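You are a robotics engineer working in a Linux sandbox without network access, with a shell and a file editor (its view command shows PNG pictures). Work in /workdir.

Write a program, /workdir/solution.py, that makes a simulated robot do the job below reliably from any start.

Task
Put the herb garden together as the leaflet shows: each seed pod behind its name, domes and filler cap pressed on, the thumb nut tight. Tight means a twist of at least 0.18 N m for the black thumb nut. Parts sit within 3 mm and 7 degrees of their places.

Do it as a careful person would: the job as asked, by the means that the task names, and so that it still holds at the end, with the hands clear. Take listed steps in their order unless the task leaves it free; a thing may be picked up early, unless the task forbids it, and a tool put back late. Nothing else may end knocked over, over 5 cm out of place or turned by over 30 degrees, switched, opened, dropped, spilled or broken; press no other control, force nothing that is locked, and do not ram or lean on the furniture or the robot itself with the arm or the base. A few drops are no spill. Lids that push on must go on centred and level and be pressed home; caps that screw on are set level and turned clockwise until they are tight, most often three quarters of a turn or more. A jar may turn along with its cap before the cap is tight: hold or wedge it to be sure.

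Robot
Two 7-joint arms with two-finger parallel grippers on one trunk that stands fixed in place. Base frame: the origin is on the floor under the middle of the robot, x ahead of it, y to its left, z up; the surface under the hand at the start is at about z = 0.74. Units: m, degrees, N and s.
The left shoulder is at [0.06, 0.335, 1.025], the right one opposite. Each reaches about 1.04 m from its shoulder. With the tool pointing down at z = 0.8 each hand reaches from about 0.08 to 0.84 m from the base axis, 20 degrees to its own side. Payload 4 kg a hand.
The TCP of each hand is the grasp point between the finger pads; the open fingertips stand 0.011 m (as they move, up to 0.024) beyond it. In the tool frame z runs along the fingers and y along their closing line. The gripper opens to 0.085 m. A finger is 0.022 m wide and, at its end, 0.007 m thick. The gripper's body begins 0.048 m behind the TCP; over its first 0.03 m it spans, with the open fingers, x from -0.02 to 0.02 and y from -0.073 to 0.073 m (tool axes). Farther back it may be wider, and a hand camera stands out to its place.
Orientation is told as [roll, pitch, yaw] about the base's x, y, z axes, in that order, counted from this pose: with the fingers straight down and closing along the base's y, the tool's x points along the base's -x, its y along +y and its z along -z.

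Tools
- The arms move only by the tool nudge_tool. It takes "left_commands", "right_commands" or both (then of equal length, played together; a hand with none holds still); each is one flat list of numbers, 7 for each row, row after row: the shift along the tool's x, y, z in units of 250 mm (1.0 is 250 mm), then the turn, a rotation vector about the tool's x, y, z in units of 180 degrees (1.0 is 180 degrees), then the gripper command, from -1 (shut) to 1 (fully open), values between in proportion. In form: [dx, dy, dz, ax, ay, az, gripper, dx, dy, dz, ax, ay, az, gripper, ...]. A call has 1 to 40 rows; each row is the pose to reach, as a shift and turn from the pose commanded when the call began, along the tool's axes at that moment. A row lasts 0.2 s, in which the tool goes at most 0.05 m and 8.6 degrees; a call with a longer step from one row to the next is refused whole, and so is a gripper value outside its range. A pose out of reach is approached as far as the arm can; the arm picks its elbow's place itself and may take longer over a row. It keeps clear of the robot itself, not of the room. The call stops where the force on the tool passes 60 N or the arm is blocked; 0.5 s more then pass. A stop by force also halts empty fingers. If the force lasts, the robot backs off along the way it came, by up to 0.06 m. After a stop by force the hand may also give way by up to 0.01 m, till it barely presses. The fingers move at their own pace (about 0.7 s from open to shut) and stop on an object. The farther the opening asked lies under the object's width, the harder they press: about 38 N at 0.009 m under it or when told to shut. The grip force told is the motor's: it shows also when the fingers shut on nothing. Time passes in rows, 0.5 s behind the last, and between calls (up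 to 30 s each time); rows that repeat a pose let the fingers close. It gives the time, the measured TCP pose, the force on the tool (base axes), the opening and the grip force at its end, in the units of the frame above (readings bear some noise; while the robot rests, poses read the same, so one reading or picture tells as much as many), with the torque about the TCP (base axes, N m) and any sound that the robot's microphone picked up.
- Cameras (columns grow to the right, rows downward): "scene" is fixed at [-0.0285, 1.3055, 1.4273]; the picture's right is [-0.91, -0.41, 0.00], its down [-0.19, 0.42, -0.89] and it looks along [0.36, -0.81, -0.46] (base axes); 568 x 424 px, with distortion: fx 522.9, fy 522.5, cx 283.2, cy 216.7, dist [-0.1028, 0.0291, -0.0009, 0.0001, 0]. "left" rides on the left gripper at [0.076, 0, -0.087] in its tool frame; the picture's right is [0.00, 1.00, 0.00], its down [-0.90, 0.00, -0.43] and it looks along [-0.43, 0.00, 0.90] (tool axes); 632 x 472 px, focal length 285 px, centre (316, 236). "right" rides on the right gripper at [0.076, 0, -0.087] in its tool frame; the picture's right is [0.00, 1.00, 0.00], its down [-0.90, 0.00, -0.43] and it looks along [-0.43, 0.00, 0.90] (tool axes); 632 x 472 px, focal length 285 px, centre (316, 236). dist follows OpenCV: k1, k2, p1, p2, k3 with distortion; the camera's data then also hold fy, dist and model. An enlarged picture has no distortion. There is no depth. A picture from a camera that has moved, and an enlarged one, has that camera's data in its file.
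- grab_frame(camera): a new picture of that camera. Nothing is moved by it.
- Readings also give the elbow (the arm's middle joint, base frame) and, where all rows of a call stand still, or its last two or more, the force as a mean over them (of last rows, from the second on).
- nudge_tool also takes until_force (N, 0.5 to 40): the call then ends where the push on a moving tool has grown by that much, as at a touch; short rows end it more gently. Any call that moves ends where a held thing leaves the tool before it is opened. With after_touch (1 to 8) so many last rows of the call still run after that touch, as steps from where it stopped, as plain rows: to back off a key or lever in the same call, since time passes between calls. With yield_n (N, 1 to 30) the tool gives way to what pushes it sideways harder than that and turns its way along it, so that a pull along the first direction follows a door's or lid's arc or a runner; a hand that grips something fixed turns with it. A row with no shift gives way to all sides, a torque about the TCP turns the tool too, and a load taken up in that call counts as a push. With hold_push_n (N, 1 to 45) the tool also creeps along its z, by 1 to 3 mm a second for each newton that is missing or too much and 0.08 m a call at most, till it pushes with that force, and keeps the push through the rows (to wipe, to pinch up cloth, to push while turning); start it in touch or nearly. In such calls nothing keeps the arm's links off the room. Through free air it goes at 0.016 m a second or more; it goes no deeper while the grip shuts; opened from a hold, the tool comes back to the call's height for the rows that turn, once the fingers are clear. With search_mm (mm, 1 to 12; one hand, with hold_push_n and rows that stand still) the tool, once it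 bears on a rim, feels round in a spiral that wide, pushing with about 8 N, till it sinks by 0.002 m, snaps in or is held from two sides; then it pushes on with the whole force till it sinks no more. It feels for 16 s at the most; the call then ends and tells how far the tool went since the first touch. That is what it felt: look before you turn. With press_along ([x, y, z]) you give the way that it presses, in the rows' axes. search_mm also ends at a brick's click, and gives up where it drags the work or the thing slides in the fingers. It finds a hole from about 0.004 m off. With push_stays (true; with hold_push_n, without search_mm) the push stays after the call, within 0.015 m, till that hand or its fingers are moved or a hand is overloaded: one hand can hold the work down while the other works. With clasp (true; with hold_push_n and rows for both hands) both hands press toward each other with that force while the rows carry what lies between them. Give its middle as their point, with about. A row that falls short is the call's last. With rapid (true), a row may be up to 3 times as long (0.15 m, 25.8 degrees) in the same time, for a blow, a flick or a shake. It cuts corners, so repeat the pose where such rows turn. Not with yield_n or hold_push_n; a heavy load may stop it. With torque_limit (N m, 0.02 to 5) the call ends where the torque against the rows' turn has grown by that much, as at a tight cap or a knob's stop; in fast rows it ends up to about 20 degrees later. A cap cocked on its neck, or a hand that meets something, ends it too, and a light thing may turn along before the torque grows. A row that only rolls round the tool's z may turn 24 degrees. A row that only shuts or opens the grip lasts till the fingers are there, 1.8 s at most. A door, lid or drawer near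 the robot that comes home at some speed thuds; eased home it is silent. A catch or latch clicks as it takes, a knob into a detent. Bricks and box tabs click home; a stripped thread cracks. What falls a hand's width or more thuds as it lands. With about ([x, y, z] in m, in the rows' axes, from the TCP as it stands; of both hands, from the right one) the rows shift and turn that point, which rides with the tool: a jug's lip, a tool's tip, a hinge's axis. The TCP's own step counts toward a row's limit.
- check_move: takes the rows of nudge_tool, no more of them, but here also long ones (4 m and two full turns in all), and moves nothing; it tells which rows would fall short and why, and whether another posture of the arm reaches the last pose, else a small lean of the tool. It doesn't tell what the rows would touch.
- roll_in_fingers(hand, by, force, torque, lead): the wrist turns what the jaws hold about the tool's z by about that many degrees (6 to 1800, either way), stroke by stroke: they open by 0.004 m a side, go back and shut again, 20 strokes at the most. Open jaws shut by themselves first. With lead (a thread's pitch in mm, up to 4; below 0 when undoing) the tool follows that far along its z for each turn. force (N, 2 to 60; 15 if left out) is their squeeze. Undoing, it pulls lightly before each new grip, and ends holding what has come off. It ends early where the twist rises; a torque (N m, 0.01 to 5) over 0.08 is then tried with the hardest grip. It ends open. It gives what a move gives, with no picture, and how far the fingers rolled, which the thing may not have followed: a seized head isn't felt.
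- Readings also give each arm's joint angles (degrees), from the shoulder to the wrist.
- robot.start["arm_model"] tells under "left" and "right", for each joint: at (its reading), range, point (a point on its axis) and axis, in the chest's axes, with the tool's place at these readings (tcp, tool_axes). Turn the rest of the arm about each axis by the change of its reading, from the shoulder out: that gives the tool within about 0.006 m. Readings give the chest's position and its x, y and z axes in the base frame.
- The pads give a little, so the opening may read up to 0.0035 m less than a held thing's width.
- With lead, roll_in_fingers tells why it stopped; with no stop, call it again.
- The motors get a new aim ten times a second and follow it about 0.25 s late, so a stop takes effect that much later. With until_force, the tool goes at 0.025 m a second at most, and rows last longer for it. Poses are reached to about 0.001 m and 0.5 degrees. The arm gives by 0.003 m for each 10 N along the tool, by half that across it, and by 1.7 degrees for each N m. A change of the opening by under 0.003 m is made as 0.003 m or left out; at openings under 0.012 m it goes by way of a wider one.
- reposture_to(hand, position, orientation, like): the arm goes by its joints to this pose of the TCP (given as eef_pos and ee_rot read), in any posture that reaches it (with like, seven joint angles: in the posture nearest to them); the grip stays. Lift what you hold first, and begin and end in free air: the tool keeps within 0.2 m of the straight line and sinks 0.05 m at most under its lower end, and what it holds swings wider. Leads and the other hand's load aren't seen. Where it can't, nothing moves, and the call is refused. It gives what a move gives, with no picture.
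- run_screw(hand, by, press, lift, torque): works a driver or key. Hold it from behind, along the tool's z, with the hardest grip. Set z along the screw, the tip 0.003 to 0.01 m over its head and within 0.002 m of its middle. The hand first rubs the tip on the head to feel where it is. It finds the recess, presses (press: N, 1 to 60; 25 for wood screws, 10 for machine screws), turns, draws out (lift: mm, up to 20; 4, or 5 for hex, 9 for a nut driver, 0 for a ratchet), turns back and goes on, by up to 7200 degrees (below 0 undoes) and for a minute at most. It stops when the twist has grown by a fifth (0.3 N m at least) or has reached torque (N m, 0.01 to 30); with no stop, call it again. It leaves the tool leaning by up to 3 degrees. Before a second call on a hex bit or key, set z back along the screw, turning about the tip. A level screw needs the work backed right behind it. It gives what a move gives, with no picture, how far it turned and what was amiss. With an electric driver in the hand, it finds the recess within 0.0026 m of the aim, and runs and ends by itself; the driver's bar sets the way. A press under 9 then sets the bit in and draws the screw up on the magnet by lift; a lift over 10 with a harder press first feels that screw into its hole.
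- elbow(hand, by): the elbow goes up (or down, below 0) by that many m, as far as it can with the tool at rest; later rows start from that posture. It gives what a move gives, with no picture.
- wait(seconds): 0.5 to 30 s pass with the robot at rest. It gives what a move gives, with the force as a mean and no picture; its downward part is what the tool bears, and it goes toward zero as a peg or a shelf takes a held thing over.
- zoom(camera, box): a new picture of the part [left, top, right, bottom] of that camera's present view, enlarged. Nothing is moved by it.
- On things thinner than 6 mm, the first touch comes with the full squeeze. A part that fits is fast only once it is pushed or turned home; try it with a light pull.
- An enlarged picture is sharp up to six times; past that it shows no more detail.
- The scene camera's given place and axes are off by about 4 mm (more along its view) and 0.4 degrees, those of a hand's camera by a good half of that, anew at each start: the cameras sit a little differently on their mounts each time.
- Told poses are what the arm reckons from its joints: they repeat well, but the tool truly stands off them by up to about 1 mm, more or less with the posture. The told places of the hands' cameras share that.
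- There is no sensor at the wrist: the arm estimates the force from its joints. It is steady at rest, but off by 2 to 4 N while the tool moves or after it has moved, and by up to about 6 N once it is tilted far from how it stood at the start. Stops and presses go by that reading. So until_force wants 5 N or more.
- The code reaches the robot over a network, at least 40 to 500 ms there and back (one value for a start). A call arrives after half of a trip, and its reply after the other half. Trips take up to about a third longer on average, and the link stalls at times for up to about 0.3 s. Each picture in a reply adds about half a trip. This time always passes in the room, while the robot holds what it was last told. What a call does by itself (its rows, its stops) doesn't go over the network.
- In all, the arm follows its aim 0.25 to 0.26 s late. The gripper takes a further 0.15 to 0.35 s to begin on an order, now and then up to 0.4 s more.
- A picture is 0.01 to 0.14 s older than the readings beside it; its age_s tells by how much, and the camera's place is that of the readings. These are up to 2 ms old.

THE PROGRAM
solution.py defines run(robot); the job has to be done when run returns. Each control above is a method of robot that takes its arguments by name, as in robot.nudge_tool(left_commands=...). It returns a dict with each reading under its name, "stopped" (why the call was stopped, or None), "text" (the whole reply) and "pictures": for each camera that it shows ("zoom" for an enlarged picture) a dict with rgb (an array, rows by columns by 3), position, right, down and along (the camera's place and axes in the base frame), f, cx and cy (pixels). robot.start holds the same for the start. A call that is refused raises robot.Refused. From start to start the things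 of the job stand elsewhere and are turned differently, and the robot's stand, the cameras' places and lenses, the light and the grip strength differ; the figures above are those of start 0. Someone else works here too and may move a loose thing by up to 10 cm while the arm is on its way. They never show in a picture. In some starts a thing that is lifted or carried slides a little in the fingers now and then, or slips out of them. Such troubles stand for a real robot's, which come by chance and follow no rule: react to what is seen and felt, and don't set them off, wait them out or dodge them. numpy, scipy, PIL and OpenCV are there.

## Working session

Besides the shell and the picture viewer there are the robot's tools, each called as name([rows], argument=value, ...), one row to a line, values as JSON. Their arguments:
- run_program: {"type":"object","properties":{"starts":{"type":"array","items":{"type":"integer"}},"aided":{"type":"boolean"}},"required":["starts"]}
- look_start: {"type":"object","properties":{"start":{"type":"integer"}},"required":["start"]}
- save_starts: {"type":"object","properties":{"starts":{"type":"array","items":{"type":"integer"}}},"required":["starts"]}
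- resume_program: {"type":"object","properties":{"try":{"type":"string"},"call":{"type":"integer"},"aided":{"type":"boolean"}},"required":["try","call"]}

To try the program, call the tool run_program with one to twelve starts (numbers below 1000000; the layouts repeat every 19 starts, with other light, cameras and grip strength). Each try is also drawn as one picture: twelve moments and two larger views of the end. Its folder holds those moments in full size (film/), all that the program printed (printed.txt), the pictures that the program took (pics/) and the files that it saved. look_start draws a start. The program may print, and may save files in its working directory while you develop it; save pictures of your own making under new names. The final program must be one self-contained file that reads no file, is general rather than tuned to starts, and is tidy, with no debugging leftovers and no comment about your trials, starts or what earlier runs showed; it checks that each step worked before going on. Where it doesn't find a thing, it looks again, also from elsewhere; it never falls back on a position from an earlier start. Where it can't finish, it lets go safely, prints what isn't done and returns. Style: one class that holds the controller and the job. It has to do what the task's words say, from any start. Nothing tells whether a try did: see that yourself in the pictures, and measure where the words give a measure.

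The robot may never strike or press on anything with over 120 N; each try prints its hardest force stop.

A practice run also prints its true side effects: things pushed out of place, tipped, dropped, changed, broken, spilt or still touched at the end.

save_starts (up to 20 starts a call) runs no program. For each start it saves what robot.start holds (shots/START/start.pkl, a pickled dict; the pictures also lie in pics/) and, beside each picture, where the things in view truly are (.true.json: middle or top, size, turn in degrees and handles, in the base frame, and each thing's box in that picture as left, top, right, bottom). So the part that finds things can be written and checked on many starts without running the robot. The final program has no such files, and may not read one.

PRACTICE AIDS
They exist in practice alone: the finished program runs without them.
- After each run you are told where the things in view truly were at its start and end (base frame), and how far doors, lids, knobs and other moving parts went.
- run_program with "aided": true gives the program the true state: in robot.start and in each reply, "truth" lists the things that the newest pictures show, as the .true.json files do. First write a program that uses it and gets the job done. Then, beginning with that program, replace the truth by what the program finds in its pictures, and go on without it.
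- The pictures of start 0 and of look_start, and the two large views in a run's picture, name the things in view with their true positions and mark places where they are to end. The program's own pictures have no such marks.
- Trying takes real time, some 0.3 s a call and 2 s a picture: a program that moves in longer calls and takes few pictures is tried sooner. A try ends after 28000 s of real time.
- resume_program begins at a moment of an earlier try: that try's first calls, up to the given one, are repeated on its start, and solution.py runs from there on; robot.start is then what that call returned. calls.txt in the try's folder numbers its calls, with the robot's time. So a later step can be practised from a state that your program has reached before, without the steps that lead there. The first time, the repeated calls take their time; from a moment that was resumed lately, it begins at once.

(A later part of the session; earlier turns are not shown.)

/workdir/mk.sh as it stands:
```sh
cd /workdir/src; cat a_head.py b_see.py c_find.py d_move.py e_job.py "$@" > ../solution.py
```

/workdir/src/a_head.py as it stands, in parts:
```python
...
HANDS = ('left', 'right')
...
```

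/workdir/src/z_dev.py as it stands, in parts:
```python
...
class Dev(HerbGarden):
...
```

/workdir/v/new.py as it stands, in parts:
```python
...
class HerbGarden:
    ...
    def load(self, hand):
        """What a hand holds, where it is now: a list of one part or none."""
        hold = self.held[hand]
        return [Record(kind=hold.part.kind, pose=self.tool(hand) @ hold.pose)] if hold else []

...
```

run_program(starts=[109,1026,1036,1063,1021,1028,1030,1014,1088,1035])

```text
start 109: the program ran to its end; ended at 666 s after 389 calls; force stops 0; side effects: none; picture: runs/048_start109/film.png
truly, at the start (base frame, m): herb trough middle [0.569, -0.164, 0.776], turned -18.0 degrees; grey planter deck middle [0.264, -0.057, 0.755], turned -84.0 degrees; net basket middle [0.261, -0.615, 0.768], turned 135.0 degrees; green basil pod middle [0.446, -0.343, 0.767], turned -84.0 degrees; net basket middle [0.573, -0.642, 0.768], turned 96.0 degrees; purple chive pod middle [0.3, -0.396, 0.767], turned -89.0 degrees; net basket middle [0.311, -0.275, 0.768], turned -151.0 degrees; yellow dill pod middle [0.599, -0.363, 0.767], turned -85.0 degrees; net basket middle [0.523, -0.358, 0.768], turned 46.0 degrees; red thyme pod middle [0.247, -0.385, 0.767], turned -84.0 degrees; orange dipstick middle [0.431, 0.001, 0.775], turned 111.0 degrees; lamp post middle [0.52, 0.145, 0.836], turned -90.0 degrees; white lamp hood middle [0.51, 0.324, 0.75], turned -40.0 degrees; clear dome middle [0.247, -0.462, 0.758], turned -176.0 degrees; clear dome middle [0.374, -0.451, 0.758], turned -100.0 degrees; clear dome middle [0.455, -0.465, 0.758], turned -83.0 degrees
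truly, at the end (base frame, m): herb trough middle [0.489, -0.105, 0.776], turned -18.0 degrees; grey planter deck middle [0.483, -0.121, 0.819], turned -18.0 degrees; net basket middle [0.372, -0.092, 0.798], turned -140.0 degrees; green basil pod middle [0.371, -0.093, 0.813], turned -40.0 degrees; net basket middle [0.592, -0.165, 0.798], turned 152.0 degrees; purple chive pod middle [0.435, -0.113, 0.813], turned -77.0 degrees; net basket middle [0.434, -0.113, 0.798], turned -169.0 degrees; yellow dill pod middle [0.528, -0.144, 0.813], turned -61.0 degrees; net basket middle [0.528, -0.144, 0.798], turned 74.0 degrees; red thyme pod middle [0.593, -0.166, 0.813], turned -43.0 degrees; orange dipstick middle [0.415, -0.061, 0.795], turned 107.0 degrees; lamp post middle [0.508, -0.049, 0.861], turned -108.0 degrees; white lamp hood middle [0.493, -0.095, 0.929], turned -19.0 degrees; clear dome middle [0.372, -0.092, 0.837], turned -103.0 degrees; clear dome middle [0.434, -0.113, 0.837], turned -60.0 degrees; clear dome middle [0.528, -0.144, 0.837], turned -42.0 degrees
The herb garden is put together.

start 1026: the program ran to its end; ended at 777 s after 395 calls; force stops 0; side effects: none; picture: runs/048_start1026/film.png
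truly, at the start (base frame, m): herb trough middle [0.508, 0.116, 0.776], turned -90.0 degrees; grey planter deck middle [0.336, 0.11, 0.755], turned -93.0 degrees; net basket middle [0.421, -0.404, 0.768], turned 58.0 degrees; green basil pod middle [0.598, -0.109, 0.767], turned -70.0 degrees; net basket middle [0.51, -0.161, 0.768], turned 64.0 degrees; purple chive pod middle [0.283, -0.244, 0.767], turned -117.0 degrees; net basket middle [0.679, -0.051, 0.768], turned -68.0 degrees; yellow dill pod middle [0.672, -0.137, 0.767], turned -124.0 degrees; net basket middle [0.335, -0.111, 0.768], turned -69.0 degrees; red thyme pod middle [0.324, -0.18, 0.767], turned -107.0 degrees; orange dipstick middle [0.628, 0.187, 0.775], turned -150.0 degrees; lamp post middle [0.57, 0.345, 0.836], turned -90.0 degrees; white lamp hood middle [0.517, 0.524, 0.75], turned -32.0 degrees; clear dome middle [0.403, -0.23, 0.758], turned -85.0 degrees; clear dome middle [0.396, -0.306, 0.758], turned -92.0 degrees; clear dome middle [0.477, -0.302, 0.758], turned -89.0 degrees
truly, at the end (base frame, m): herb trough middle [0.499, 0.095, 0.776], turned -89.0 degrees; grey planter deck middle [0.481, 0.094, 0.819], turned -89.0 degrees; net basket middle [0.474, 0.144, 0.798], turned 118.0 degrees; green basil pod middle [0.471, 0.21, 0.813], turned -42.0 degrees; net basket middle [0.475, 0.044, 0.798], turned 94.0 degrees; purple chive pod middle [0.474, 0.145, 0.813], turned -86.0 degrees; net basket middle [0.476, -0.022, 0.798], turned -52.0 degrees; yellow dill pod middle [0.475, 0.045, 0.813], turned -94.0 degrees; net basket middle [0.472, 0.21, 0.798], turned -25.0 degrees; red thyme pod middle [0.476, -0.022, 0.813], turned -101.0 degrees; orange dipstick middle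 [0.517, 0.177, 0.795], turned -165.0 degrees; lamp post middle [0.558, 0.096, 0.861], turned -89.0 degrees; white lamp hood middle [0.51, 0.095, 0.929], turned -89.0 degrees; clear dome middle [0.474, 0.144, 0.837], turned -58.0 degrees; clear dome middle [0.472, 0.21, 0.837], turned -48.0 degrees; clear dome middle [0.475, 0.044, 0.837], turned -59.0 degrees
The herb garden is put together.

start 1036: the program ran to its end; ended at 321 s after 205 calls; force stops 0; side effects: none; picture: runs/048_start1036/film.png
truly, at the start (base frame, m): herb trough middle [0.588, 0.13, 0.776], turned -90.0 degrees; grey planter deck middle [0.43, 0.1, 0.755], turned -91.0 degrees; net basket middle [0.535, -0.095, 0.768], turned -65.0 degrees; green basil pod middle [0.703, -0.154, 0.767], turned -33.0 degrees; net basket middle [0.784, -0.401, 0.768], turned -14.0 degrees; purple chive pod middle [0.429, -0.239, 0.767], turned 22.0 degrees; net basket middle [0.41, -0.111, 0.768], turned -152.0 degrees; yellow dill pod middle [0.782, -0.208, 0.767], turned -67.0 degrees; net basket middle [0.46, -0.413, 0.768], turned 125.0 degrees; red thyme pod middle [0.548, -0.251, 0.767], turned 156.0 degrees; orange dipstick middle [0.722, 0.094, 0.775], turned -39.0 degrees; lamp post middle [0.67, 0.345, 0.836], turned -90.0 degrees; white lamp hood middle [0.567, 0.529, 0.75], turned -85.0 degrees; clear dome middle [0.428, -0.331, 0.758], turned -89.0 degrees; clear dome middle [0.513, -0.333, 0.758], turned -93.0 degrees; clear dome middle [0.591, -0.313, 0.758], turned -90.0 degrees
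truly, at the end (base frame, m): herb trough middle [0.467, 0.102, 0.776], turned -89.0 degrees; grey planter deck middle [0.447, 0.102, 0.819], turned -89.0 degrees; net basket middle [0.439, 0.052, 0.798], turned -78.0 degrees; green basil pod middle [0.437, 0.218, 0.813], turned 13.0 degrees; net basket middle [0.44, -0.014, 0.798], turned 47.0 degrees; purple chive pod middle [0.439, 0.153, 0.813], turned 54.0 degrees; net basket middle [0.437, 0.217, 0.798], turned -121.0 degrees; net basket middle [0.438, 0.152, 0.798], turned -174.0 degrees; red thyme pod middle [0.548, -0.251, 0.767], turned 156.0 degrees; orange dipstick middle [0.722, 0.094, 0.775], turned -39.0 degrees; lamp post middle [0.67, 0.345, 0.836], turned -90.0 degrees; white lamp hood middle [0.567, 0.529, 0.75], turned -85.0 degrees; clear dome middle [0.428, -0.331, 0.758], turned -89.0 degrees; clear dome middle [0.513, -0.333, 0.758], turned -93.0 degrees; clear dome middle [0.591, -0.313, 0.758], turned -90.0 degrees; clear dome middle [0.682, -0.297, 0.758], turned -136.0 degrees
Trying again, as the dill is no longer where it was.
Trying again, as no hand can get at the dill.
Trying again, as no hand can get at the dill.
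Giving up, as no hand can get at the dill. Not done: dill, thyme, dome, dome, dome, dome, cap, dipstick, post, hood, nut

start 1063: the program ran to its end; ended at 688 s after 393 calls; force stops 0; side effects: none; picture: runs/048_start1063/film.png
truly, at the start (base frame, m): herb trough middle [0.678, -0.027, 0.776], turned 7.0 degrees; grey planter deck middle [0.422, -0.021, 0.755], turned 92.0 degrees; net basket middle [0.394, -0.507, 0.768], turned -56.0 degrees; green basil pod middle [0.665, -0.219, 0.767], turned -177.0 degrees; net basket middle [0.491, -0.251, 0.768], turned 74.0 degrees; purple chive pod middle [0.39, -0.264, 0.767], turned -74.0 degrees; net basket middle [0.593, -0.203, 0.768], turned 168.0 degrees; yellow dill pod middle [0.811, -0.188, 0.767], turned -66.0 degrees; net basket middle [0.72, -0.509, 0.768], turned 55.0 degrees; red thyme pod middle [0.569, -0.318, 0.767], turned -96.0 degrees; orange dipstick middle [0.583, 0.119, 0.775], turned 64.0 degrees; lamp post middle [0.67, 0.245, 0.836], turned -90.0 degrees; white lamp hood middle [0.625, 0.446, 0.75], turned 13.0 degrees; clear dome middle [0.4, -0.347, 0.758], turned -82.0 degrees; clear dome middle [0.473, -0.464, 0.758], turned -99.0 degrees; clear dome middle [0.592, -0.458, 0.758], turned -58.0 degrees
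truly, at the end (base frame, m): herb trough middle [0.546, -0.045, 0.776], turned 4.0 degrees; grey planter deck middle [0.548, -0.062, 0.819], turned 4.0 degrees; net basket middle [0.432, -0.077, 0.798], turned 7.0 degrees; green basil pod middle [0.432, -0.077, 0.813], turned -156.0 degrees; net basket middle [0.499, -0.074, 0.798], turned 115.0 degrees; purple chive pod middle [0.499, -0.075, 0.813], turned -32.0 degrees; net basket middle [0.599, -0.067, 0.798], turned -174.0 degrees; yellow dill pod middle [0.6, -0.067, 0.813], turned -64.0 degrees; net basket middle [0.665, -0.063, 0.798], turned 89.0 degrees; red thyme pod middle [0.665, -0.063, 0.813], turned -78.0 degrees; orange dipstick middle [0.463, -0.032, 0.795], turned 8.0 degrees; lamp post middle [0.542, 0.013, 0.861], turned -86.0 degrees; white lamp hood middle [0.546, -0.034, 0.929], turned 4.0 degrees; clear dome middle [0.432, -0.077, 0.837], turned -47.0 degrees; clear dome middle [0.499, -0.074, 0.837], turned -52.0 degrees; clear dome middle [0.599, -0.067, 0.837], turned -25.0 degrees
The herb garden is put together.

start 1021: the program ran to its end; ended at 502 s after 307 calls; force stops 0; side effects: none; picture: runs/048_start1021/film.png
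truly, at the start (base frame, m): herb trough middle [0.569, -0.164, 0.776], turned -18.0 degrees; grey planter deck middle [0.264, -0.057, 0.755], turned -84.0 degrees; net basket middle [0.261, -0.615, 0.768], turned 135.0 degrees; green basil pod middle [0.446, -0.344, 0.767], turned -84.0 degrees; net basket middle [0.573, -0.642, 0.768], turned 96.0 degrees; purple chive pod middle [0.299, -0.396, 0.767], turned -89.0 degrees; net basket middle [0.311, -0.275, 0.768], turned -151.0 degrees; yellow dill pod middle [0.599, -0.363, 0.767], turned -85.0 degrees; net basket middle [0.523, -0.358, 0.768], turned 46.0 degrees; red thyme pod middle [0.247, -0.385, 0.767], turned -84.0 degrees; orange dipstick middle [0.431, 0.001, 0.775], turned 111.0 degrees; lamp post middle [0.52, 0.145, 0.836], turned -90.0 degrees; white lamp hood middle [0.51, 0.324, 0.75], turned -40.0 degrees; clear dome middle [0.247, -0.462, 0.758], turned -176.0 degrees; clear dome middle [0.374, -0.451, 0.758], turned -100.0 degrees; clear dome middle [0.454, -0.465, 0.758], turned -83.0 degrees
truly, at the end (base frame, m): herb trough middle [0.49, -0.107, 0.776], turned -18.0 degrees; grey planter deck middle [0.483, -0.123, 0.819], turned -18.0 degrees; net basket middle [0.371, -0.094, 0.798], turned -137.0 degrees; green basil pod middle [0.371, -0.093, 0.813], turned -42.0 degrees; net basket middle [0.591, -0.167, 0.798], turned 152.0 degrees; purple chive pod middle [0.433, -0.113, 0.813], turned -64.0 degrees; net basket middle [0.433, -0.114, 0.798], turned -157.0 degrees; yellow dill pod middle [0.53, -0.146, 0.813], turned -58.0 degrees; net basket middle [0.53, -0.146, 0.798], turned 78.0 degrees; red thyme pod middle [0.592, -0.167, 0.813], turned -42.0 degrees; orange dipstick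 middle [0.431, 0.001, 0.775], turned 111.0 degrees; lamp post middle [0.52, 0.145, 0.836], turned -90.0 degrees; white lamp hood middle [0.51, 0.324, 0.75], turned -40.0 degrees; clear dome middle [0.371, -0.094, 0.837], turned -119.0 degrees; clear dome middle [0.433, -0.114, 0.837], turned -58.0 degrees; clear dome middle [0.53, -0.146, 0.837], turned -42.0 degrees
Trying again, as the dome slipped out of the fingers.
Trying again, as the left arm fell short of its goal.
Trying again, as the left arm fell short of its goal.
Giving up, as the left arm fell short of its goal. Not done: dome, cap, dipstick, post, hood, nut

start 1028: the program ran to its end; ended at 793 s after 445 calls; force stops 0; side effects: none; picture: runs/048_start1028/film.png
truly, at the start (base frame, m): herb trough middle [0.714, -0.075, 0.776], turned 167.0 degrees; grey planter deck middle [0.452, -0.009, 0.755], turned -91.0 degrees; net basket middle [0.617, -0.264, 0.768], turned -113.0 degrees; green basil pod middle [0.607, -0.388, 0.767], turned 23.0 degrees; net basket middle [0.721, -0.277, 0.768], turned -160.0 degrees; purple chive pod middle [0.413, -0.375, 0.767], turned -106.0 degrees; net basket middle [0.796, -0.312, 0.768], turned -11.0 degrees; yellow dill pod middle [0.747, -0.374, 0.767], turned -81.0 degrees; net basket middle [0.401, -0.289, 0.768], turned -74.0 degrees; red thyme pod middle [0.529, -0.281, 0.767], turned 136.0 degrees; orange dipstick middle [0.714, 0.093, 0.775], turned -123.0 degrees; lamp post middle [0.67, 0.195, 0.836], turned -90.0 degrees; white lamp hood middle [0.566, 0.359, 0.75], turned -156.0 degrees; clear dome middle [0.41, -0.464, 0.758], turned -56.0 degrees; clear dome middle [0.503, -0.474, 0.758], turned -123.0 degrees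; clear dome middle [0.535, -0.368, 0.758], turned -72.0 degrees
truly, at the end (base frame, m): herb trough middle [0.525, -0.028, 0.776], turned 168.0 degrees; grey planter deck middle [0.53, -0.01, 0.819], turned 168.0 degrees; net basket middle [0.58, -0.011, 0.798], turned -80.0 degrees; green basil pod middle [0.644, -0.026, 0.813], turned 51.0 degrees; net basket middle [0.483, 0.009, 0.798], turned -126.0 degrees; purple chive pod middle [0.58, -0.011, 0.813], turned -71.0 degrees; net basket middle [0.418, 0.022, 0.798], turned -8.0 degrees; yellow dill pod middle [0.483, 0.009, 0.813], turned -48.0 degrees; net basket middle [0.645, -0.025, 0.798], turned -42.0 degrees; red thyme pod middle [0.419, 0.021, 0.813], turned 173.0 degrees; orange dipstick middle [0.604, -0.062, 0.795], turned -105.0 degrees; lamp post middle [0.513, -0.085, 0.861], turned -102.0 degrees; white lamp hood middle [0.522, -0.038, 0.929], turned 169.0 degrees; clear dome middle [0.645, -0.025, 0.837], turned 20.0 degrees; clear dome middle [0.58, -0.011, 0.837], turned -74.0 degrees; clear dome middle [0.483, 0.009, 0.837], turned -25.0 degrees
Trying again, as the basket slipped out of the fingers.
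The herb garden is put together.

start 1030: the program ran to its end; ended at 836 s after 391 calls; force stops 0; side effects: none; picture: runs/048_start1030/film.png
truly, at the start (base frame, m): herb trough middle [0.674, 0.126, 0.776], turned -86.0 degrees; grey planter deck middle [0.498, 0.095, 0.755], turned -88.0 degrees; net basket middle [0.584, -0.431, 0.768], turned 98.0 degrees; green basil pod middle [0.657, -0.201, 0.767], turned -79.0 degrees; net basket middle [0.869, 0.051, 0.768], turned -89.0 degrees; purple chive pod middle [0.439, -0.18, 0.767], turned 58.0 degrees; net basket middle [0.815, -0.075, 0.768], turned -158.0 degrees; yellow dill pod middle [0.728, -0.223, 0.767], turned 175.0 degrees; net basket middle [0.628, -0.119, 0.768], turned -128.0 degrees; red thyme pod middle [0.491, -0.138, 0.767], turned -96.0 degrees; orange dipstick middle [0.812, 0.144, 0.775], turned -173.0 degrees; lamp post middle [0.72, 0.345, 0.836], turned -90.0 degrees; white lamp hood middle [0.659, 0.509, 0.75], turned -155.0 degrees; clear dome middle [0.473, -0.323, 0.758], turned -74.0 degrees; clear dome middle [0.568, -0.272, 0.758], turned -90.0 degrees; clear dome middle [0.646, -0.293, 0.758], turned -19.0 degrees
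truly, at the end (base frame, m): herb trough middle [0.528, 0.079, 0.776], turned -86.0 degrees; grey planter deck middle [0.51, 0.077, 0.819], turned -86.0 degrees; net basket middle [0.495, 0.192, 0.798], turned 161.0 degrees; green basil pod middle [0.495, 0.193, 0.813], turned -45.0 degrees; net basket middle [0.51, -0.039, 0.798], turned -145.0 degrees; purple chive pod middle [0.499, 0.127, 0.813], turned 76.0 degrees; net basket middle [0.507, 0.027, 0.798], turned -108.0 degrees; yellow dill pod middle [0.506, 0.027, 0.813], turned -151.0 degrees; net basket middle [0.499, 0.127, 0.798], turned -124.0 degrees; red thyme pod middle [0.51, -0.039, 0.813], turned -93.0 degrees; orange dipstick middle [0.54, 0.163, 0.795], turned 71.0 degrees; lamp post middle [0.587, 0.083, 0.861], turned -86.0 degrees; white lamp hood middle [0.539, 0.079, 0.929], turned -86.0 degrees; clear dome middle [0.495, 0.192, 0.837], turned -25.0 degrees; clear dome middle [0.499, 0.127, 0.837], turned -41.0 degrees; clear dome middle [0.507, 0.027, 0.837], turned 30.0 degrees
The herb garden is put together.

start 1014: the program ran to its end; ended at 189 s after 114 calls; force stops 0; side effects: none; picture: runs/048_start1014/film.png
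truly, at the start (base frame, m): herb trough middle [0.711, -0.078, 0.776], turned 4.0 degrees; grey planter deck middle [0.463, 0.027, 0.755], turned -91.0 degrees; net basket middle [0.456, -0.234, 0.768], turned 153.0 degrees; green basil pod middle [0.557, -0.348, 0.767], turned -123.0 degrees; net basket middle [0.452, -0.489, 0.768], turned -7.0 degrees; purple chive pod middle [0.418, -0.307, 0.767], turned 138.0 degrees; net basket middle [0.586, -0.243, 0.768], turned 112.0 degrees; yellow dill pod middle [0.656, -0.233, 0.767], turned -116.0 degrees; net basket middle [0.757, -0.403, 0.768], turned -104.0 degrees; red thyme pod middle [0.488, -0.347, 0.767], turned -154.0 degrees; orange dipstick middle [0.609, 0.205, 0.775], turned 157.0 degrees; lamp post middle [0.67, 0.245, 0.836], turned -90.0 degrees; white lamp hood middle [0.516, 0.464, 0.75], turned 16.0 degrees; clear dome middle [0.391, -0.405, 0.758], turned -79.0 degrees; clear dome middle [0.507, -0.415, 0.758], turned -84.0 degrees; clear dome middle [0.597, -0.435, 0.758], turned -77.0 degrees
truly, at the end (base frame, m): herb trough middle [0.711, -0.078, 0.776], turned 4.0 degrees; grey planter deck middle [0.463, 0.027, 0.755], turned -91.0 degrees; net basket middle [0.456, -0.234, 0.768], turned 153.0 degrees; green basil pod middle [0.557, -0.348, 0.767], turned -123.0 degrees; net basket middle [0.452, -0.489, 0.768], turned -7.0 degrees; purple chive pod middle [0.418, -0.307, 0.767], turned 138.0 degrees; net basket middle [0.586, -0.243, 0.768], turned 112.0 degrees; yellow dill pod middle [0.656, -0.233, 0.767], turned -116.0 degrees; net basket middle [0.757, -0.403, 0.768], turned -104.0 degrees; red thyme pod middle [0.488, -0.347, 0.767], turned -154.0 degrees; orange dipstick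 middle [0.609, 0.205, 0.775], turned 157.0 degrees; lamp post middle [0.67, 0.245, 0.836], turned -90.0 degrees; white lamp hood middle [0.516, 0.464, 0.75], turned 16.0 degrees; clear dome middle [0.391, -0.405, 0.758], turned -79.0 degrees; clear dome middle [0.507, -0.415, 0.758], turned -84.0 degrees; clear dome middle [0.597, -0.435, 0.758], turned -77.0 degrees
Trying again, as the right arm fell short of its goal.
Trying again, as the right arm fell short of its goal.
Trying again, as the right arm fell short of its goal.
Giving up, as the right arm fell short of its goal. Not done: deck, basket, basket, basket, basket, basil, chive, dill, thyme, dome, dome, dome, dome, cap, dipstick, post, hood, nut

start 1088: the program ran to its end; ended at 623 s after 373 calls; force stops 0; side effects: none; picture: runs/048_start1088/film.png
truly, at the start (base frame, m): herb trough middle [0.555, -0.089, 0.776], turned -87.0 degrees; grey planter deck middle [0.388, -0.121, 0.755], turned -88.0 degrees; net basket middle [0.403, -0.334, 0.768], turned -107.0 degrees; green basil pod middle [0.511, -0.362, 0.767], turned -62.0 degrees; net basket middle [0.484, -0.585, 0.768], turned 101.0 degrees; purple chive pod middle [0.329, -0.409, 0.767], turned 167.0 degrees; net basket middle [0.599, -0.361, 0.768], turned 107.0 degrees; yellow dill pod middle [0.697, -0.379, 0.767], turned -110.0 degrees; net basket middle [0.704, -0.185, 0.768], turned -88.0 degrees; red thyme pod middle [0.501, -0.421, 0.767], turned -105.0 degrees; orange dipstick middle [0.801, -0.079, 0.775], turned -118.0 degrees; lamp post middle [0.62, 0.145, 0.836], turned -90.0 degrees; white lamp hood middle [0.543, 0.273, 0.75], turned -10.0 degrees; clear dome middle [0.415, -0.427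, 0.758], turned 89.0 degrees; clear dome middle [0.366, -0.525, 0.758], turned -93.0 degrees; clear dome middle [0.583, -0.439, 0.758], turned -90.0 degrees
truly, at the end (base frame, m): herb trough middle [0.505, -0.082, 0.776], turned -87.0 degrees; grey planter deck middle [0.487, -0.082, 0.819], turned -87.0 degrees; net basket middle [0.474, 0.034, 0.798], turned -58.0 degrees; green basil pod middle [0.474, 0.034, 0.813], turned -13.0 degrees; net basket middle [0.477, -0.032, 0.798], turned 179.0 degrees; purple chive pod middle [0.477, -0.032, 0.813], turned -145.0 degrees; net basket middle [0.482, -0.133, 0.798], turned 138.0 degrees; yellow dill pod middle [0.482, -0.132, 0.813], turned -77.0 degrees; net basket middle [0.486, -0.198, 0.798], turned -86.0 degrees; red thyme pod middle [0.485, -0.197, 0.813], turned -72.0 degrees; orange dipstick middle [0.519, 0.003, 0.795], turned 6.0 degrees; lamp post middle [0.564, -0.079, 0.861], turned -87.0 degrees; white lamp hood middle [0.516, -0.082, 0.929], turned -86.0 degrees; clear dome middle [0.477, -0.032, 0.837], turned 136.0 degrees; clear dome middle [0.474, 0.034, 0.837], turned -15.0 degrees; clear dome middle [0.482, -0.133, 0.837], turned -57.0 degrees
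The herb garden is put together.

start 1035: the program ran to its end; ended at 661 s after 381 calls; force stops 0; side effects: none; picture: runs/048_start1035/film.png
truly, at the start (base frame, m): herb trough middle [0.495, -0.052, 0.776], turned -89.0 degrees; grey planter deck middle [0.298, -0.001, 0.755], turned -101.0 degrees; net basket middle [0.501, -0.283, 0.768], turned 157.0 degrees; green basil pod middle [0.381, -0.324, 0.767], turned -123.0 degrees; net basket middle [0.37, -0.58, 0.768], turned 107.0 degrees; purple chive pod middle [0.261, -0.368, 0.767], turned -101.0 degrees; net basket middle [0.268, -0.561, 0.768], turned 29.0 degrees; yellow dill pod middle [0.576, -0.398, 0.767], turned -8.0 degrees; net basket middle [0.629, -0.302, 0.768], turned -177.0 degrees; red thyme pod middle [0.259, -0.263, 0.767], turned -55.0 degrees; orange dipstick middle [0.603, 0.145, 0.775], turned -52.0 degrees; lamp post middle [0.52, 0.195, 0.836], turned -90.0 degrees; white lamp hood middle [0.362, 0.425, 0.75], turned 7.0 degrees; clear dome middle [0.256, -0.475, 0.758], turned -77.0 degrees; clear dome middle [0.351, -0.429, 0.758], turned -60.0 degrees; clear dome middle [0.442, -0.469, 0.758], turned -88.0 degrees
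truly, at the end (base frame, m): herb trough middle [0.496, -0.051, 0.776], turned -89.0 degrees; grey planter deck middle [0.478, -0.05, 0.819], turned -89.0 degrees; net basket middle [0.472, -0.1, 0.798], turned -172.0 degrees; green basil pod middle [0.468, 0.066, 0.813], turned -76.0 degrees; net basket middle [0.47, 0.0, 0.798], turned -178.0 degrees; purple chive pod middle [0.47, 0.001, 0.813], turned -56.0 degrees; net basket middle [0.469, 0.066, 0.798], turned 120.0 degrees; yellow dill pod middle [0.471, -0.1, 0.813], turned 38.0 degrees; net basket middle [0.473, -0.166, 0.798], turned -158.0 degrees; red thyme pod middle [0.473, -0.166, 0.813], turned -53.0 degrees; orange dipstick middle [0.513, 0.033, 0.795], turned -75.0 degrees; lamp post middle [0.554, -0.05, 0.861], turned -89.0 degrees; white lamp hood middle [0.506, -0.051, 0.929], turned -89.0 degrees; clear dome middle [0.469, 0.066, 0.837], turned -1.0 degrees; clear dome middle [0.47, 0.0, 0.837], turned 1.0 degrees; clear dome middle [0.472, -0.1, 0.837], turned -42.0 degrees
The herb garden is put together.
```

```bash
cd /workdir; sed -n '/survey/,$p' runs/048_start1014/log.txt | grep -v ' view ' | cut -c1-230 | sed 's/F \[.*q7/q7/' | head -50
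```

```text
4 c3   . l 16  [399.4, 520.2, 1069.6] [0.0, 0.1, 118.7] q7 92.6  
9 c4   . r 20  [400.8, -129.4, 1100.4] [0.2, 0.1, -149.3] q7 -13.2  
10 c6   . r 5  [590.1, -129.8, 1099.1] [-0.2, 19.6, -158.5] q7 -16.4  
13 c8   . r 9  [589.4, -449.7, 1099.7] [-0.5, 20.3, 167.5] q7 -11.9  
15 c10   . r 5  [419.0, -499.7, 1100.6] [0.4, 0.0, 155.2] q7 -6.4  
16 c12   . r 2  [400.3, -519.6, 1069.4] [-0.1, -0.2, 150.9] q7 -6.3  
19 c13   . l 10  [400.9, 129.8, 1100.7] [-0.2, -0.2, 149.2] q7 -2.6  
20 c15   . l 5  [590.1, 129.2, 1099.7] [0.4, 20.0, 158.5] q7 -1.6  
23 c17   . l 9  [587.9, 451.2, 1100.6] [0.0, 20.1, -167.7] q7 2.2  
25 c19   . l 5  [420.0, 498.2, 1099.6] [0.3, 0.3, -155.2] q7 2.6  
34 c21   . l 12  [433.3, 25.8, 1031.4] [-0.3, -0.6, -180.0] q7 -44.1  
36 c23   . l 5  [409.9, 26.7, 842.8] [0.2, 0.2, -179.9] q7 -49.2  
41 c25   . l 21  [498.0, 25.7, 843.4] [0.2, 0.0, 28.8] q7 85.5  
42 c26   . l 4  [515.0, 25.7, 843.3] [0.2, -0.1, -0.2] q7 112.5  
42 c27 calib 0.4
46 c28   . l 16  [398.0, 521.0, 1069.2] [0.1, 0.4, 118.6] q7 80.7  
50 c29   . r 14  [430.2, -35.0, 1038.2] [-0.4, 0.1, 176.8] q7 -80.7  
50 c29 survey RAISED Setback('the right arm fell short of its goal')
52 c32   . r 5  [399.0, -131.1, 1100.1] [0.1, 0.1, -148.9] q7 -41.8  
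54 c34   . r 5  [590.4, -129.3, 1099.4] [-0.2, 19.4, -159.0] q7 -37.3  
57 c36   . r 9  [590.5, -449.0, 1100.5] [-0.2, 20.6, 167.9] q7 -41.0  
59 c38   . r 5  [419.1, -500.3, 1100.8] [0.1, 0.0, 155.1] q7 -44.7  
61 c40   . r 2  [400.8, -519.8, 1068.9] [0.2, -0.1, 151.2] q7 -47.3  
63 c41   . l 10  [402.2, 129.1, 1098.2] [-0.2, -0.2, 149.1] q7 -14.1  
65 c43   . l 5  [591.0, 130.4, 1100.2] [0.3, 19.6, 159.0] q7 -16.3  
67 c45   . l 8  [589.3, 451.0, 1101.2] [0.3, 20.4, -167.5] q7 -11.8  
69 c47   . l 5  [419.0, 499.1, 1100.0] [0.1, 0.3, -155.7] q7 -6.3  
78 c49   . l 12  [441.9, 26.3, 1030.2] [-0.7, -0.2, -179.7] q7 -57.1  
80 c51   . l 5  [414.4, 24.6, 843.9] [0.5, -0.1, 179.8] q7 -68.1  
85 c53   . l 21  [507.4, 26.1, 842.8] [0.0, 0.2, 22.6] q7 82.1  
86 c54   . l 3  [520.7, 26.5, 842.7] [-0.1, -0.1, -0.1] q7 105.0  
86 c55 calib 0.6
91 c56   . l 16  [398.1, 518.1, 1071.4] [0.0, 0.0, 118.6] q7 57.8  
94 c57   . r 14  [434.4, -36.7, 1038.8] [-0.3, 0.1, 176.7] q7 -79.0  
94 c57 survey RAISED Setback('the right arm fell short of its goal')
96 c60   . r 5  [399.5, -130.5, 1100.7] [0.0, 0.1, -148.9] q7 -42.8  
98 c62   . r 5  [590.5, -129.3, 1099.0] [-0.1, 19.5, -158.6] q7 -37.6  
100 c64   . r 9  [587.9, -450.4, 1100.7] [-0.2, 20.7, 167.5] q7 -41.9  
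102 c66   . r 5  [420.3, -500.2, 1100.8] [0.1, -0.1, 155.3] q7 -44.4  
103 c68   . r 2  [400.0, -519.2, 1069.7] [-0.1, 0.1, 151.2] q7 -47.3  
106 c69   . l 10  [400.0, 131.1, 1098.9] [-0.1, -0.2, 149.0] q7 -19.7  
108 c71   . l 5  [590.5, 129.7, 1101.1] [0.2, 19.9, 159.1] q7 -21.7  
111 c73   . l 9  [590.8, 449.1, 1100.0] [0.1, 20.2, -168.0] q7 -18.3  
114 c75   . l 5  [419.1, 499.8, 1100.2] [0.1, 0.1, -155.2] q7 -12.8  
124 c77   . l 12  [439.0, 26.9, 1032.0] [-0.3, -0.4, -180.0] q7 -60.9  
126 c79   . l 5  [416.2, 25.9, 842.3] [-0.1, 0.1, -180.0] q7 -73.4  
131 c81   . l 21  [503.0, 24.5, 843.0] [-0.4, 0.3, 28.8] q7 73.3  
133 c82   . l 4  [519.5, 24.9, 843.0] [-0.5, -0.1, -0.1] q7 103.3  
133 c83 calib 0.5
137 c84   . l 16  [398.2, 519.4, 1072.6] [-0.2, -0.3, 118.8] q7 51.8  
```

```bash
cd /workdir && awk '/slipped/{f=1} f' runs/048_start1021/log.txt | grep -v ' view ' | cut -c1-260 | sed 's/F \[.*q7/q7/' | head -70
```

```text
363 c223 aim RAISED Setback('the dome slipped out of the fingers')
363 c223 insert RAISED Setback('the dome slipped out of the fingers')
363 c223 install RAISED Setback('the dome slipped out of the fingers')
364 c224   . r 1  [557.4, -345.8, 882.7] [0.2, 0.1, 156.9] q7 -39.8  
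365 c225   . r 2  [557.7, -346.0, 912.6] [0.2, 0.2, 156.9] q7 -38.3  
365 c225 let_go  (4s)
367 c226   . r 9  [399.0, -130.0, 1099.8] [0.1, 0.0, -148.7] q7 -13.6  
369 c228   . r 5  [590.7, -130.3, 1099.5] [0.1, 19.6, -158.8] q7 -17.5  
372 c230   . r 8  [589.7, -449.2, 1098.8] [-0.5, 20.4, 167.6] q7 -12.1  
374 c232   . r 5  [419.2, -499.5, 1101.4] [0.1, 0.2, 155.2] q7 -7.7  
376 c234   . r 2  [400.2, -520.4, 1069.1] [0.2, -0.5, 151.4] q7 -7.3  
379 c235   . l 10  [399.3, 129.3, 1099.9] [0.2, -0.1, 148.9] q7 -15.2  
381 c237   . l 5  [590.2, 130.3, 1100.5] [-0.4, 19.9, 158.6] q7 -18.7  
383 c239   . l 8  [589.6, 450.7, 1098.8] [0.2, 20.2, -167.6] q7 -14.1  
385 c241   . l 5  [419.9, 499.2, 1099.8] [0.0, 0.0, -155.4] q7 -9.6  
385 c242 relocate_trough (0.85, [483.2, -124.8, 740.0, -0.0, 0.0, -18.3], '') (0s)
385 c242 recover ([], [('dome', [451.7, -379.4, 776.0, 180.0, 0.0, -180.0], '')]) (44s)
388 c243   . l 2  [399.8, 520.2, 1070.7] [0.0, -0.2, -151.4] q7 -8.8  
391 c244   . r 7  [423.4, -377.8, 846.2] [-0.1, 0.3, 173.1] q7 -23.7  
395 c246   . r 12  [454.9, -348.0, 885.9] [0.0, 0.2, 83.9] q7 -100.1  
395 c247 relocate ('dome', 2, [451.6, -379.1, 776.0, 180.0, 0.0, -180.0], '') (0s)
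395 c247 plan ('dome', ('left', 270, -127, 70, 4.8, (1, [367.3, 260.2, 767.1]))) (9s)
406 c248   . r 7  [399.0, -520.6, 1070.3] [0.0, -0.3, 61.4] q7 -88.9  
412 c249   . l 23  [455.2, -366.6, 849.6] [-0.5, 53.2, 89.7] q7 -70.5  
412 c250 locate ('dome', True, [0.98, 1.0, 0.94], [452.2, -378.0, 776.0, 180.0, 0.0, -180.0], '') (0s)
415 c251   . l 4  [450.9, -365.9, 802.0] [0.4, 52.8, 90.4] q7 -62.7  
415 c252 locate ('dome', True, [1.0, 1.0, 0.94], [451.8, -377.9, 776.0, 180.0, 0.0, -180.0], '') (0s)
417 c253   . l 8 {'until_force': 6} [452.3, -365.7, 771.1] [-0.3, 53.1, 89.9] q7 -55.3  
419 c254   . l 1  [452.3, -365.6, 771.0] [-0.3, 53.1, 89.9] q7 -55.3  
419 c254 pick  (70s)
424 c255   . l 29  [384.8, 32.1, 921.4] [-0.1, -8.2, -161.4] q7 -175.7  
426 c256   . l 6  [396.8, 67.1, 927.8] [3.5, -13.9, -153.8] q7 -175.2  
426 c256 aim RAISED Setback('the left arm fell short of its goal')
426 c256 insert RAISED Setback('the left arm fell short of its goal')
426 c256 install RAISED Setback('the left arm fell short of its goal')
428 c257   . l 7  [352.1, 218.4, 871.8] [0.0, -36.9, -110.0] q7 -172.9  
428 c258 locate_held ([11.9, -0.5, 6.8, -53.1, 0.2, 89.9], '') (0s)
428 c258 aim  (8s)
430 c259   . l 7  [365.7, 255.0, 815.2] [-0.4, -36.5, -110.0] q7 -166.7  
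431 c260   . l 1  [365.8, 254.6, 807.2] [-0.1, -36.9, -110.1] q7 -166.0  
433 c261   . l 7 {'until_force': 6} [366.5, 255.5, 780.4] [-0.1, -36.9, -110.2] q7 -164.4 stopped in row 7 (left hand): the force on the tool changed by as much as was asked; the commanded pose now li 
433 c261 heights [0.7 0.7]
433 c261 insert  (23s)
435 c262   . l 1  [366.5, 255.5, 780.4] [-0.1, -36.9, -110.2] q7 -164.4  
436 c263   . l 1  [366.5, 255.5, 780.4] [-0.1, -36.9, -110.2] q7 -164.4  
437 c264   . l 3  [366.2, 255.2, 850.9] [-0.1, -36.8, -110.2] q7 -169.1  
437 c264 let_go  (31s)
440 c265   . l 9  [400.9, 520.9, 1067.8] [-0.3, -0.3, -95.9] q7 -175.4  
445 c266   . r 20  [399.4, -128.9, 1099.7] [0.2, 0.1, -148.7] q7 -8.3  
448 c268   . r 5  [590.5, -131.5, 1100.4] [-0.1, 19.8, -158.9] q7 -10.0  
450 c270   . r 8  [588.8, -450.2, 1099.3] [-0.4, 20.3, 167.5] q7 -5.1  
452 c272   . r 5  [420.4, -500.1, 1100.2] [0.2, 0.0, 155.2] q7 -2.4  
454 c274   . r 2  [399.8, -519.9, 1070.9] [0.2, -0.1, 151.3] q7 -2.0  
458 c275   . l 16  [400.7, 130.4, 1100.1] [-0.1, 0.1, 149.0] q7 -133.3  
460 c277   . l 5  [590.1, 129.4, 1100.0] [0.0, 19.9, 158.9] q7 -139.8  
463 c279   . l 9  [590.3, 450.7, 1099.8] [0.5, 19.9, -167.9] q7 -137.6  
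465 c281   . l 5  [419.5, 498.3, 1100.6] [-0.2, 0.7, -155.2] q7 -136.3  
465 c282 relocate_trough (0.88, [483.2, -125.1, 740.0, -0.0, 0.0, -18.2], '') (0s)
465 c282 recover ([], [('dome', [365.4, 261.9, 767.1, 90.0, -0.0, -23.7], '')]) (86s)
468 c283   . l 9  [334.6, 269.4, 863.8] [-0.2, -0.7, 166.6] q7 -109.1  
471 c285   . l 13  [373.1, 291.5, 905.2] [-0.2, 0.4, 76.4] q7 -40.5  
471 c286 relocate ('dome', 1, [364.8, 261.3, 767.1, 109.7, 90.0, 0.0], '') (0s)
471 c286 plan ('dome', ('left', 180, 45, 70, 9.1, (0, [360.0, 240.0, 740.0]))) (0s)
474 c287   . l 7  [356.0, 237.2, 846.3] [-0.3, -45.3, 70.4] q7 -72.9  
474 c288 locate ('dome', True, [1.0, 0.76, 0.87], [365.0, 261.3, 767.1, 110.7, 90.0, 0.0], '') (0s)
476 c289   . l 3  [356.3, 239.2, 822.1] [0.3, -44.9, 69.5] q7 -72.4  
476 c290 locate ('dome', True, [0.95, 0.7, 0.93], [365.0, 260.7, 767.1, 110.7, 90.0, 0.0], '') (0s)
479 c291   . l 10 {'until_force': 6} [356.6, 237.4, 777.8] [-0.3, -45.0, 69.5] q7 -73.4  
481 c292   . l 1  [356.6, 237.4, 777.9] [-0.3, -45.0, 69.5] q7 -73.4  
481 c292 pick  (36s)
```

```bash
cd /workdir && awk '/install chive/{f=1} f' runs/048_start1036/log.txt | grep -v '  \. ' | cut -c1-200 | head -50
```

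```text
226 c137 install chive ================ (47s)
226 c137 plan ('dill', ('right', 210, 8, 46, 3.0, '')) (0s)
229 c139 view 44 right pick
229 c139 locate ('dill', False, [0.0, 1.0, -0.93], [780.6, -207.7, 740.0, -0.0, -0.0, 0.0], '') (0s)
229 c139 relocate ('dill', 0, [763.8, -151.6, 740.0, -0.0, -0.0, -0.0], '') (0s)
229 c139 plan ('dill', ('right', 210, 8, 46, 2.4, '')) (0s)
231 c141 view 45 right pick
231 c141 locate ('dill', False, [0.14, 1.0, 0.19], [763.8, -151.6, 740.0, -0.0, -0.0, -0.0], '') (0s)
231 c141 relocate RAISED Setback('the dill is no longer where it was')
231 c141 pick RAISED Setback('the dill is no longer where it was')
231 c141 install RAISED Setback('the dill is no longer where it was')
233 c143 let_go  (4s)
236 c145 view 46 right recover
239 c147 view 47 right recover
242 c149 view 48 right recover
245 c151 view 49 right recover
249 c154 view 50 left recover
250 c156 view 51 left recover
254 c158 view 52 left recover
256 c160 view 53 left recover
256 c160 relocate_trough (0.85, [446.8, 102.0, 740.0, -0.0, 0.0, -89.6], '') (0s)
256 c160 recover ([], [('dill', [754.8, -121.1, 755.0, 73.8, 90.0, 0.0], '')]) (50s)
264 c163 view 54 right pick
267 c165 view 55 right pick
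267 c165 relocate ('dill', 1, [755.4, -120.4, 755.0, 73.7, 90.0, 0.0], '') (0s)
267 c165 plan ('dill', None) (0s)
267 c165 make_room RAISED Setback('no hand can get at the dill')
267 c165 pick RAISED Setback('no hand can get at the dill')
267 c165 install RAISED Setback('no hand can get at the dill')
270 c167 let_go  (5s)
273 c169 view 56 right recover
276 c171 view 57 right recover
279 c173 view 58 right recover
280 c175 view 59 right recover
284 c178 view 60 left recover
286 c180 view 61 left recover
289 c182 view 62 left recover
291 c184 view 63 left recover
291 c184 relocate_trough (0.86, [446.7, 102.0, 740.0, -0.0, -0.0, -89.5], '') (0s)
291 c184 recover ([], [('dill', [755.1, -121.2, 755.0, 74.0, 90.0, 0.0], '')]) (45s)
291 c184 plan ('dill', None) (0s)
291 c184 make_room RAISED Setback('no hand can get at the dill')
291 c184 pick RAISED Setback('no hand can get at the dill')
291 c184 install RAISED Setback('no hand can get at the dill')
295 c186 let_go  (6s)
299 c189 view 64 right recover
301 c191 view 65 right recover
304 c193 view 66 right recover
306 c195 view 67 right recover
310 c198 view 68 left recover
```

```bash
cd /workdir && cat > vv.py <<'EOF'
import sys,pickle,cv2,numpy as np
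d=sys.argv[1]; ims=[]
for n in map(int,sys.argv[2:]):
    im=cv2.imdecode(pickle.load(open(f'runs/{d}/v{n:03d}.pkl','rb'))['picture']['jpg'],1)[:,:,::-1].copy()
    cv2.putText(im,str(n),(5,25),0,.9,(0,255,255),2); ims.append(cv2.resize(im,(632,472)))
while len(ims)%3: ims.append(ims[0]*0)
cv2.imwrite('v/m1.png',np.vstack([np.hstack(ims[i:i+3]) for i in range(0,len(ims),3)]))
EOF
python vv.py 048_start1036 44 45 54; awk '/install chive/{f=1} f' runs/048_start1036/log.txt | grep '  \. ' | head -5 | cut -c1-160; awk '/slipped/{f=1} f' runs/048_start1021/log.txt | grep -v ' view ' | cut -c1-260 | sed 's/F \[.*q7/q7/' | sed -n 71,90p
```

```text
229 c138   . r 13  [778.0, -208.2, 851.8] [-0.4, 8.0, -150.0] F [0.1, -0.2, -2.2] Tz -0.02 g 46.5 0.1 q7 9.0  
231 c140   . r 2  [762.5, -153.9, 852.3] [0.5, 8.0, -150.0] F [0.0, 0.0, -1.4] Tz 0.08 g 46.5 0.0 q7 2.2  
232 c142   . r 1  [762.4, -153.6, 852.1] [0.3, 8.1, -150.0] F [0.0, 0.0, -1.2] Tz 0.03 g 54.3 0.0 q7 2.3  
233 c143   . r 2  [762.1, -153.6, 882.7] [0.3, 8.1, -150.0] F [-0.2, 0.0, -1.4] Tz 0.0 g 54.3 0.1 q7 3.6  
236 c144   . r 11  [399.5, -129.5, 1099.0] [0.5, 0.4, -149.3] F [-0.4, -0.6, -1.2] Tz -0.07 g 85.1 0.0 q7 -18.1  
482 c293   . l 21  [356.2, 237.3, 856.4] [-0.3, -45.0, 69.4] q7 -75.5  
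482 c293 aim RAISED Setback('the left arm fell short of its goal')
482 c293 insert RAISED Setback('the left arm fell short of its goal')
482 c293 install RAISED Setback('the left arm fell short of its goal')
483 c294   . l 17  [356.1, 237.5, 859.7] [-0.3, -45.0, 69.5] q7 -75.4  
483 c294 aim RAISED Setback('the left arm fell short of its goal')
483 c294 insert RAISED Setback('the left arm fell short of its goal')
484 c295   . l 26  [356.3, 237.4, 861.7] [-0.3, -45.0, 69.5] q7 -75.4  
484 c295 aim RAISED Setback('the left arm fell short of its goal')
484 c295 insert RAISED Setback('the left arm fell short of its goal')
485 c296   . l 5  [356.3, 237.2, 864.4] [-0.3, -45.0, 69.5] q7 -75.3  
485 c296 aim RAISED Setback('the left arm fell short of its goal')
485 c296 insert RAISED Setback('the left arm fell short of its goal')
485 c296 let_go RAISED Setback('the left arm fell short of its goal')
485 c296 recover RAISED Setback('the left arm fell short of its goal')
486 c297   . l 17  [356.3, 237.2, 866.3] [-0.3, -45.0, 69.5] q7 -75.2  
486 c297 aim RAISED Setback('the left arm fell short of its goal')
486 c297 insert RAISED Setback('the left arm fell short of its goal')
486 c298   . l 26  [356.3, 237.3, 866.2] [-0.3, -45.0, 69.5] q7 -75.2  
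486 c298 aim RAISED Setback('the left arm fell short of its goal')
```

View /workdir/v/m1.png

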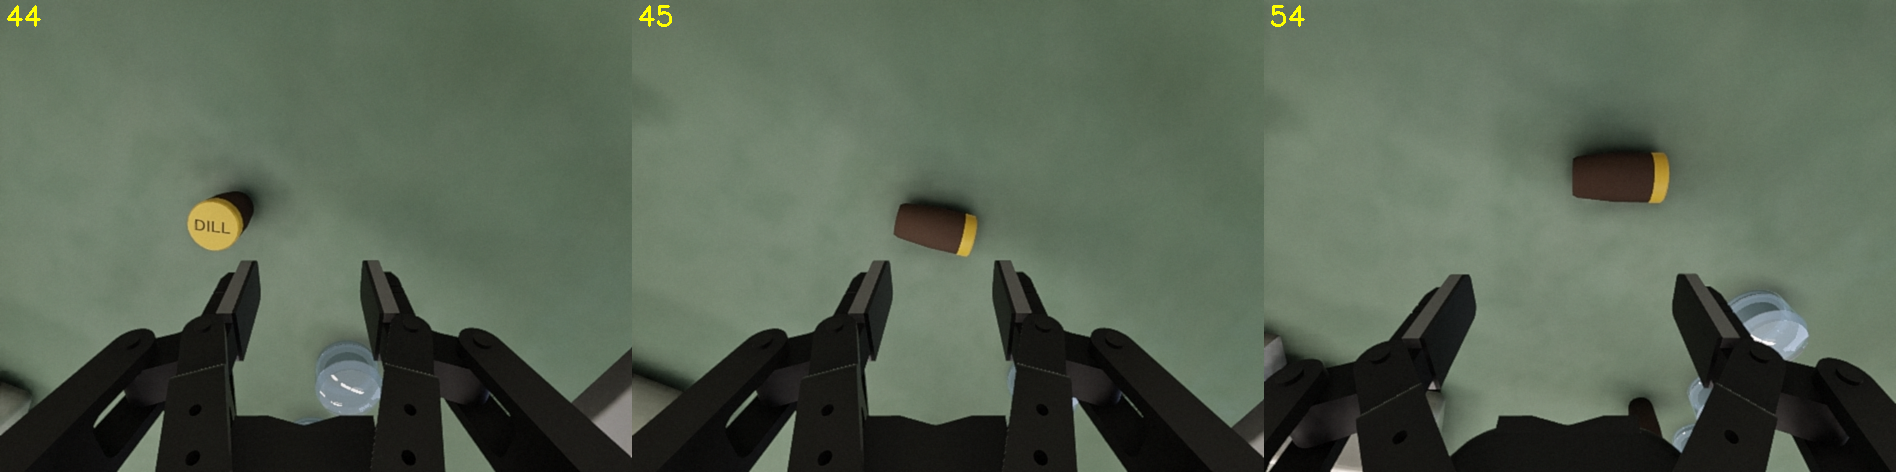

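```bash
cd /workdir && cat > src/x_peek.py <<'EOF'
def run(robot):
    g=Dev(robot); st=robot.start
    print(st['text'][:400].split('left_eef')[0])
    for h in HANDS: print(h,st[h+'_joint angles'],st[h+'_elbow'],st[h+'_eef_pos'],st[h+'_ee_rot'])
    h=min(HANDS,key=lambda h:abs(st[h+'_eef_pos'][1]))
    for by in(.1,.3):
        r=robot.elbow(hand=h,by=by); print(r['text'].split('left_eef')[0][:300],r[h+'_joint angles'],r[h+'_elbow'],r[h+'_eef_pos'],r[h+'_ee_rot'])
EOF
sh mk.sh z_dev.py x_peek.py; python - <<'EOF'
import pickle
st=pickle.load(open('shots/0/start.pkl','rb'))
for h in('left','right'):
    m=st['arm_model'][h]; print(h,m if not isinstance(m,dict) else '')
    if isinstance(m,dict):
        for k,v in m.items(): print(' ',k,v)
EOF
```

```text
left 
  at [1.44, 14.75, -28.18, 89.02, 7.03, 78.0, 149.6]
  range [[-175.0, 175.0], [-126.0, 126.0], [-175.0, 175.0], [2.0, 145.0], [-175.0, 175.0], [-117.0, 117.0], [-175.0, 175.0]]
  point [[0.06, 0.33, -0.1284], [0.0601, 0.3354, 0.0], [0.1138, 0.3404, 0.2034], [0.1643, 0.3335, 0.4077], [0.3373, 0.2251, 0.3651], [0.4267, 0.1727, 0.3431], [0.4266, 0.1725, 0.1756]]
  axis [[0.0, 0.0, -1.0], [0.025, 0.9997, 0.0], [0.2545, -0.0064, 0.9671], [0.4786, 0.8698, -0.1202], [0.8446, -0.4934, -0.2078], [0.5044, 0.8635, -0.0005], [-0.0001, -0.0005, -1.0]]
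  slides [False, False, False, False, False, False, False]
  tcp [0.4266, 0.1724, 0.0336]
  tool_axes [[-1.0, -0.002, 0.0001], [-0.002, 1.0, -0.0005], [-0.0001, -0.0005, -1.0]]
right 
  at [-9.66, 30.27, -45.7, 79.06, 21.52, 79.51, 144.02]
  range [[-175.0, 175.0], [-126.0, 126.0], [-175.0, 175.0], [2.0, 145.0], [-175.0, 175.0], [-117.0, 117.0], [-175.0, 175.0]]
  point [[0.06, -0.33, -0.1284], [0.0591, -0.3353, 0.0], [0.1626, -0.3594, 0.1817], [0.264, -0.3721, 0.3657], [0.4267, -0.2467, 0.3301], [0.511, -0.1854, 0.3108], [0.5109, -0.1853, 0.1434]]
  axis [[0.0, 0.0, 1.0], [0.1678, 0.9858, 0.0], [-0.4969, 0.0846, -0.8637], [-0.4922, 0.7922, 0.3607], [-0.796, -0.5773, 0.1818], [-0.5871, 0.8095, -0.0001], [-0.0002, -0.0001, 1.0]]
  slides [False, False, False, False, False, False, False]
  tcp [0.5109, -0.1853, 0.0013]
  tool_axes [[-1.0, 0.0005, -0.0002], [0.0005, 1.0, 0.0001], [0.0002, 0.0001, -1.0]]
```

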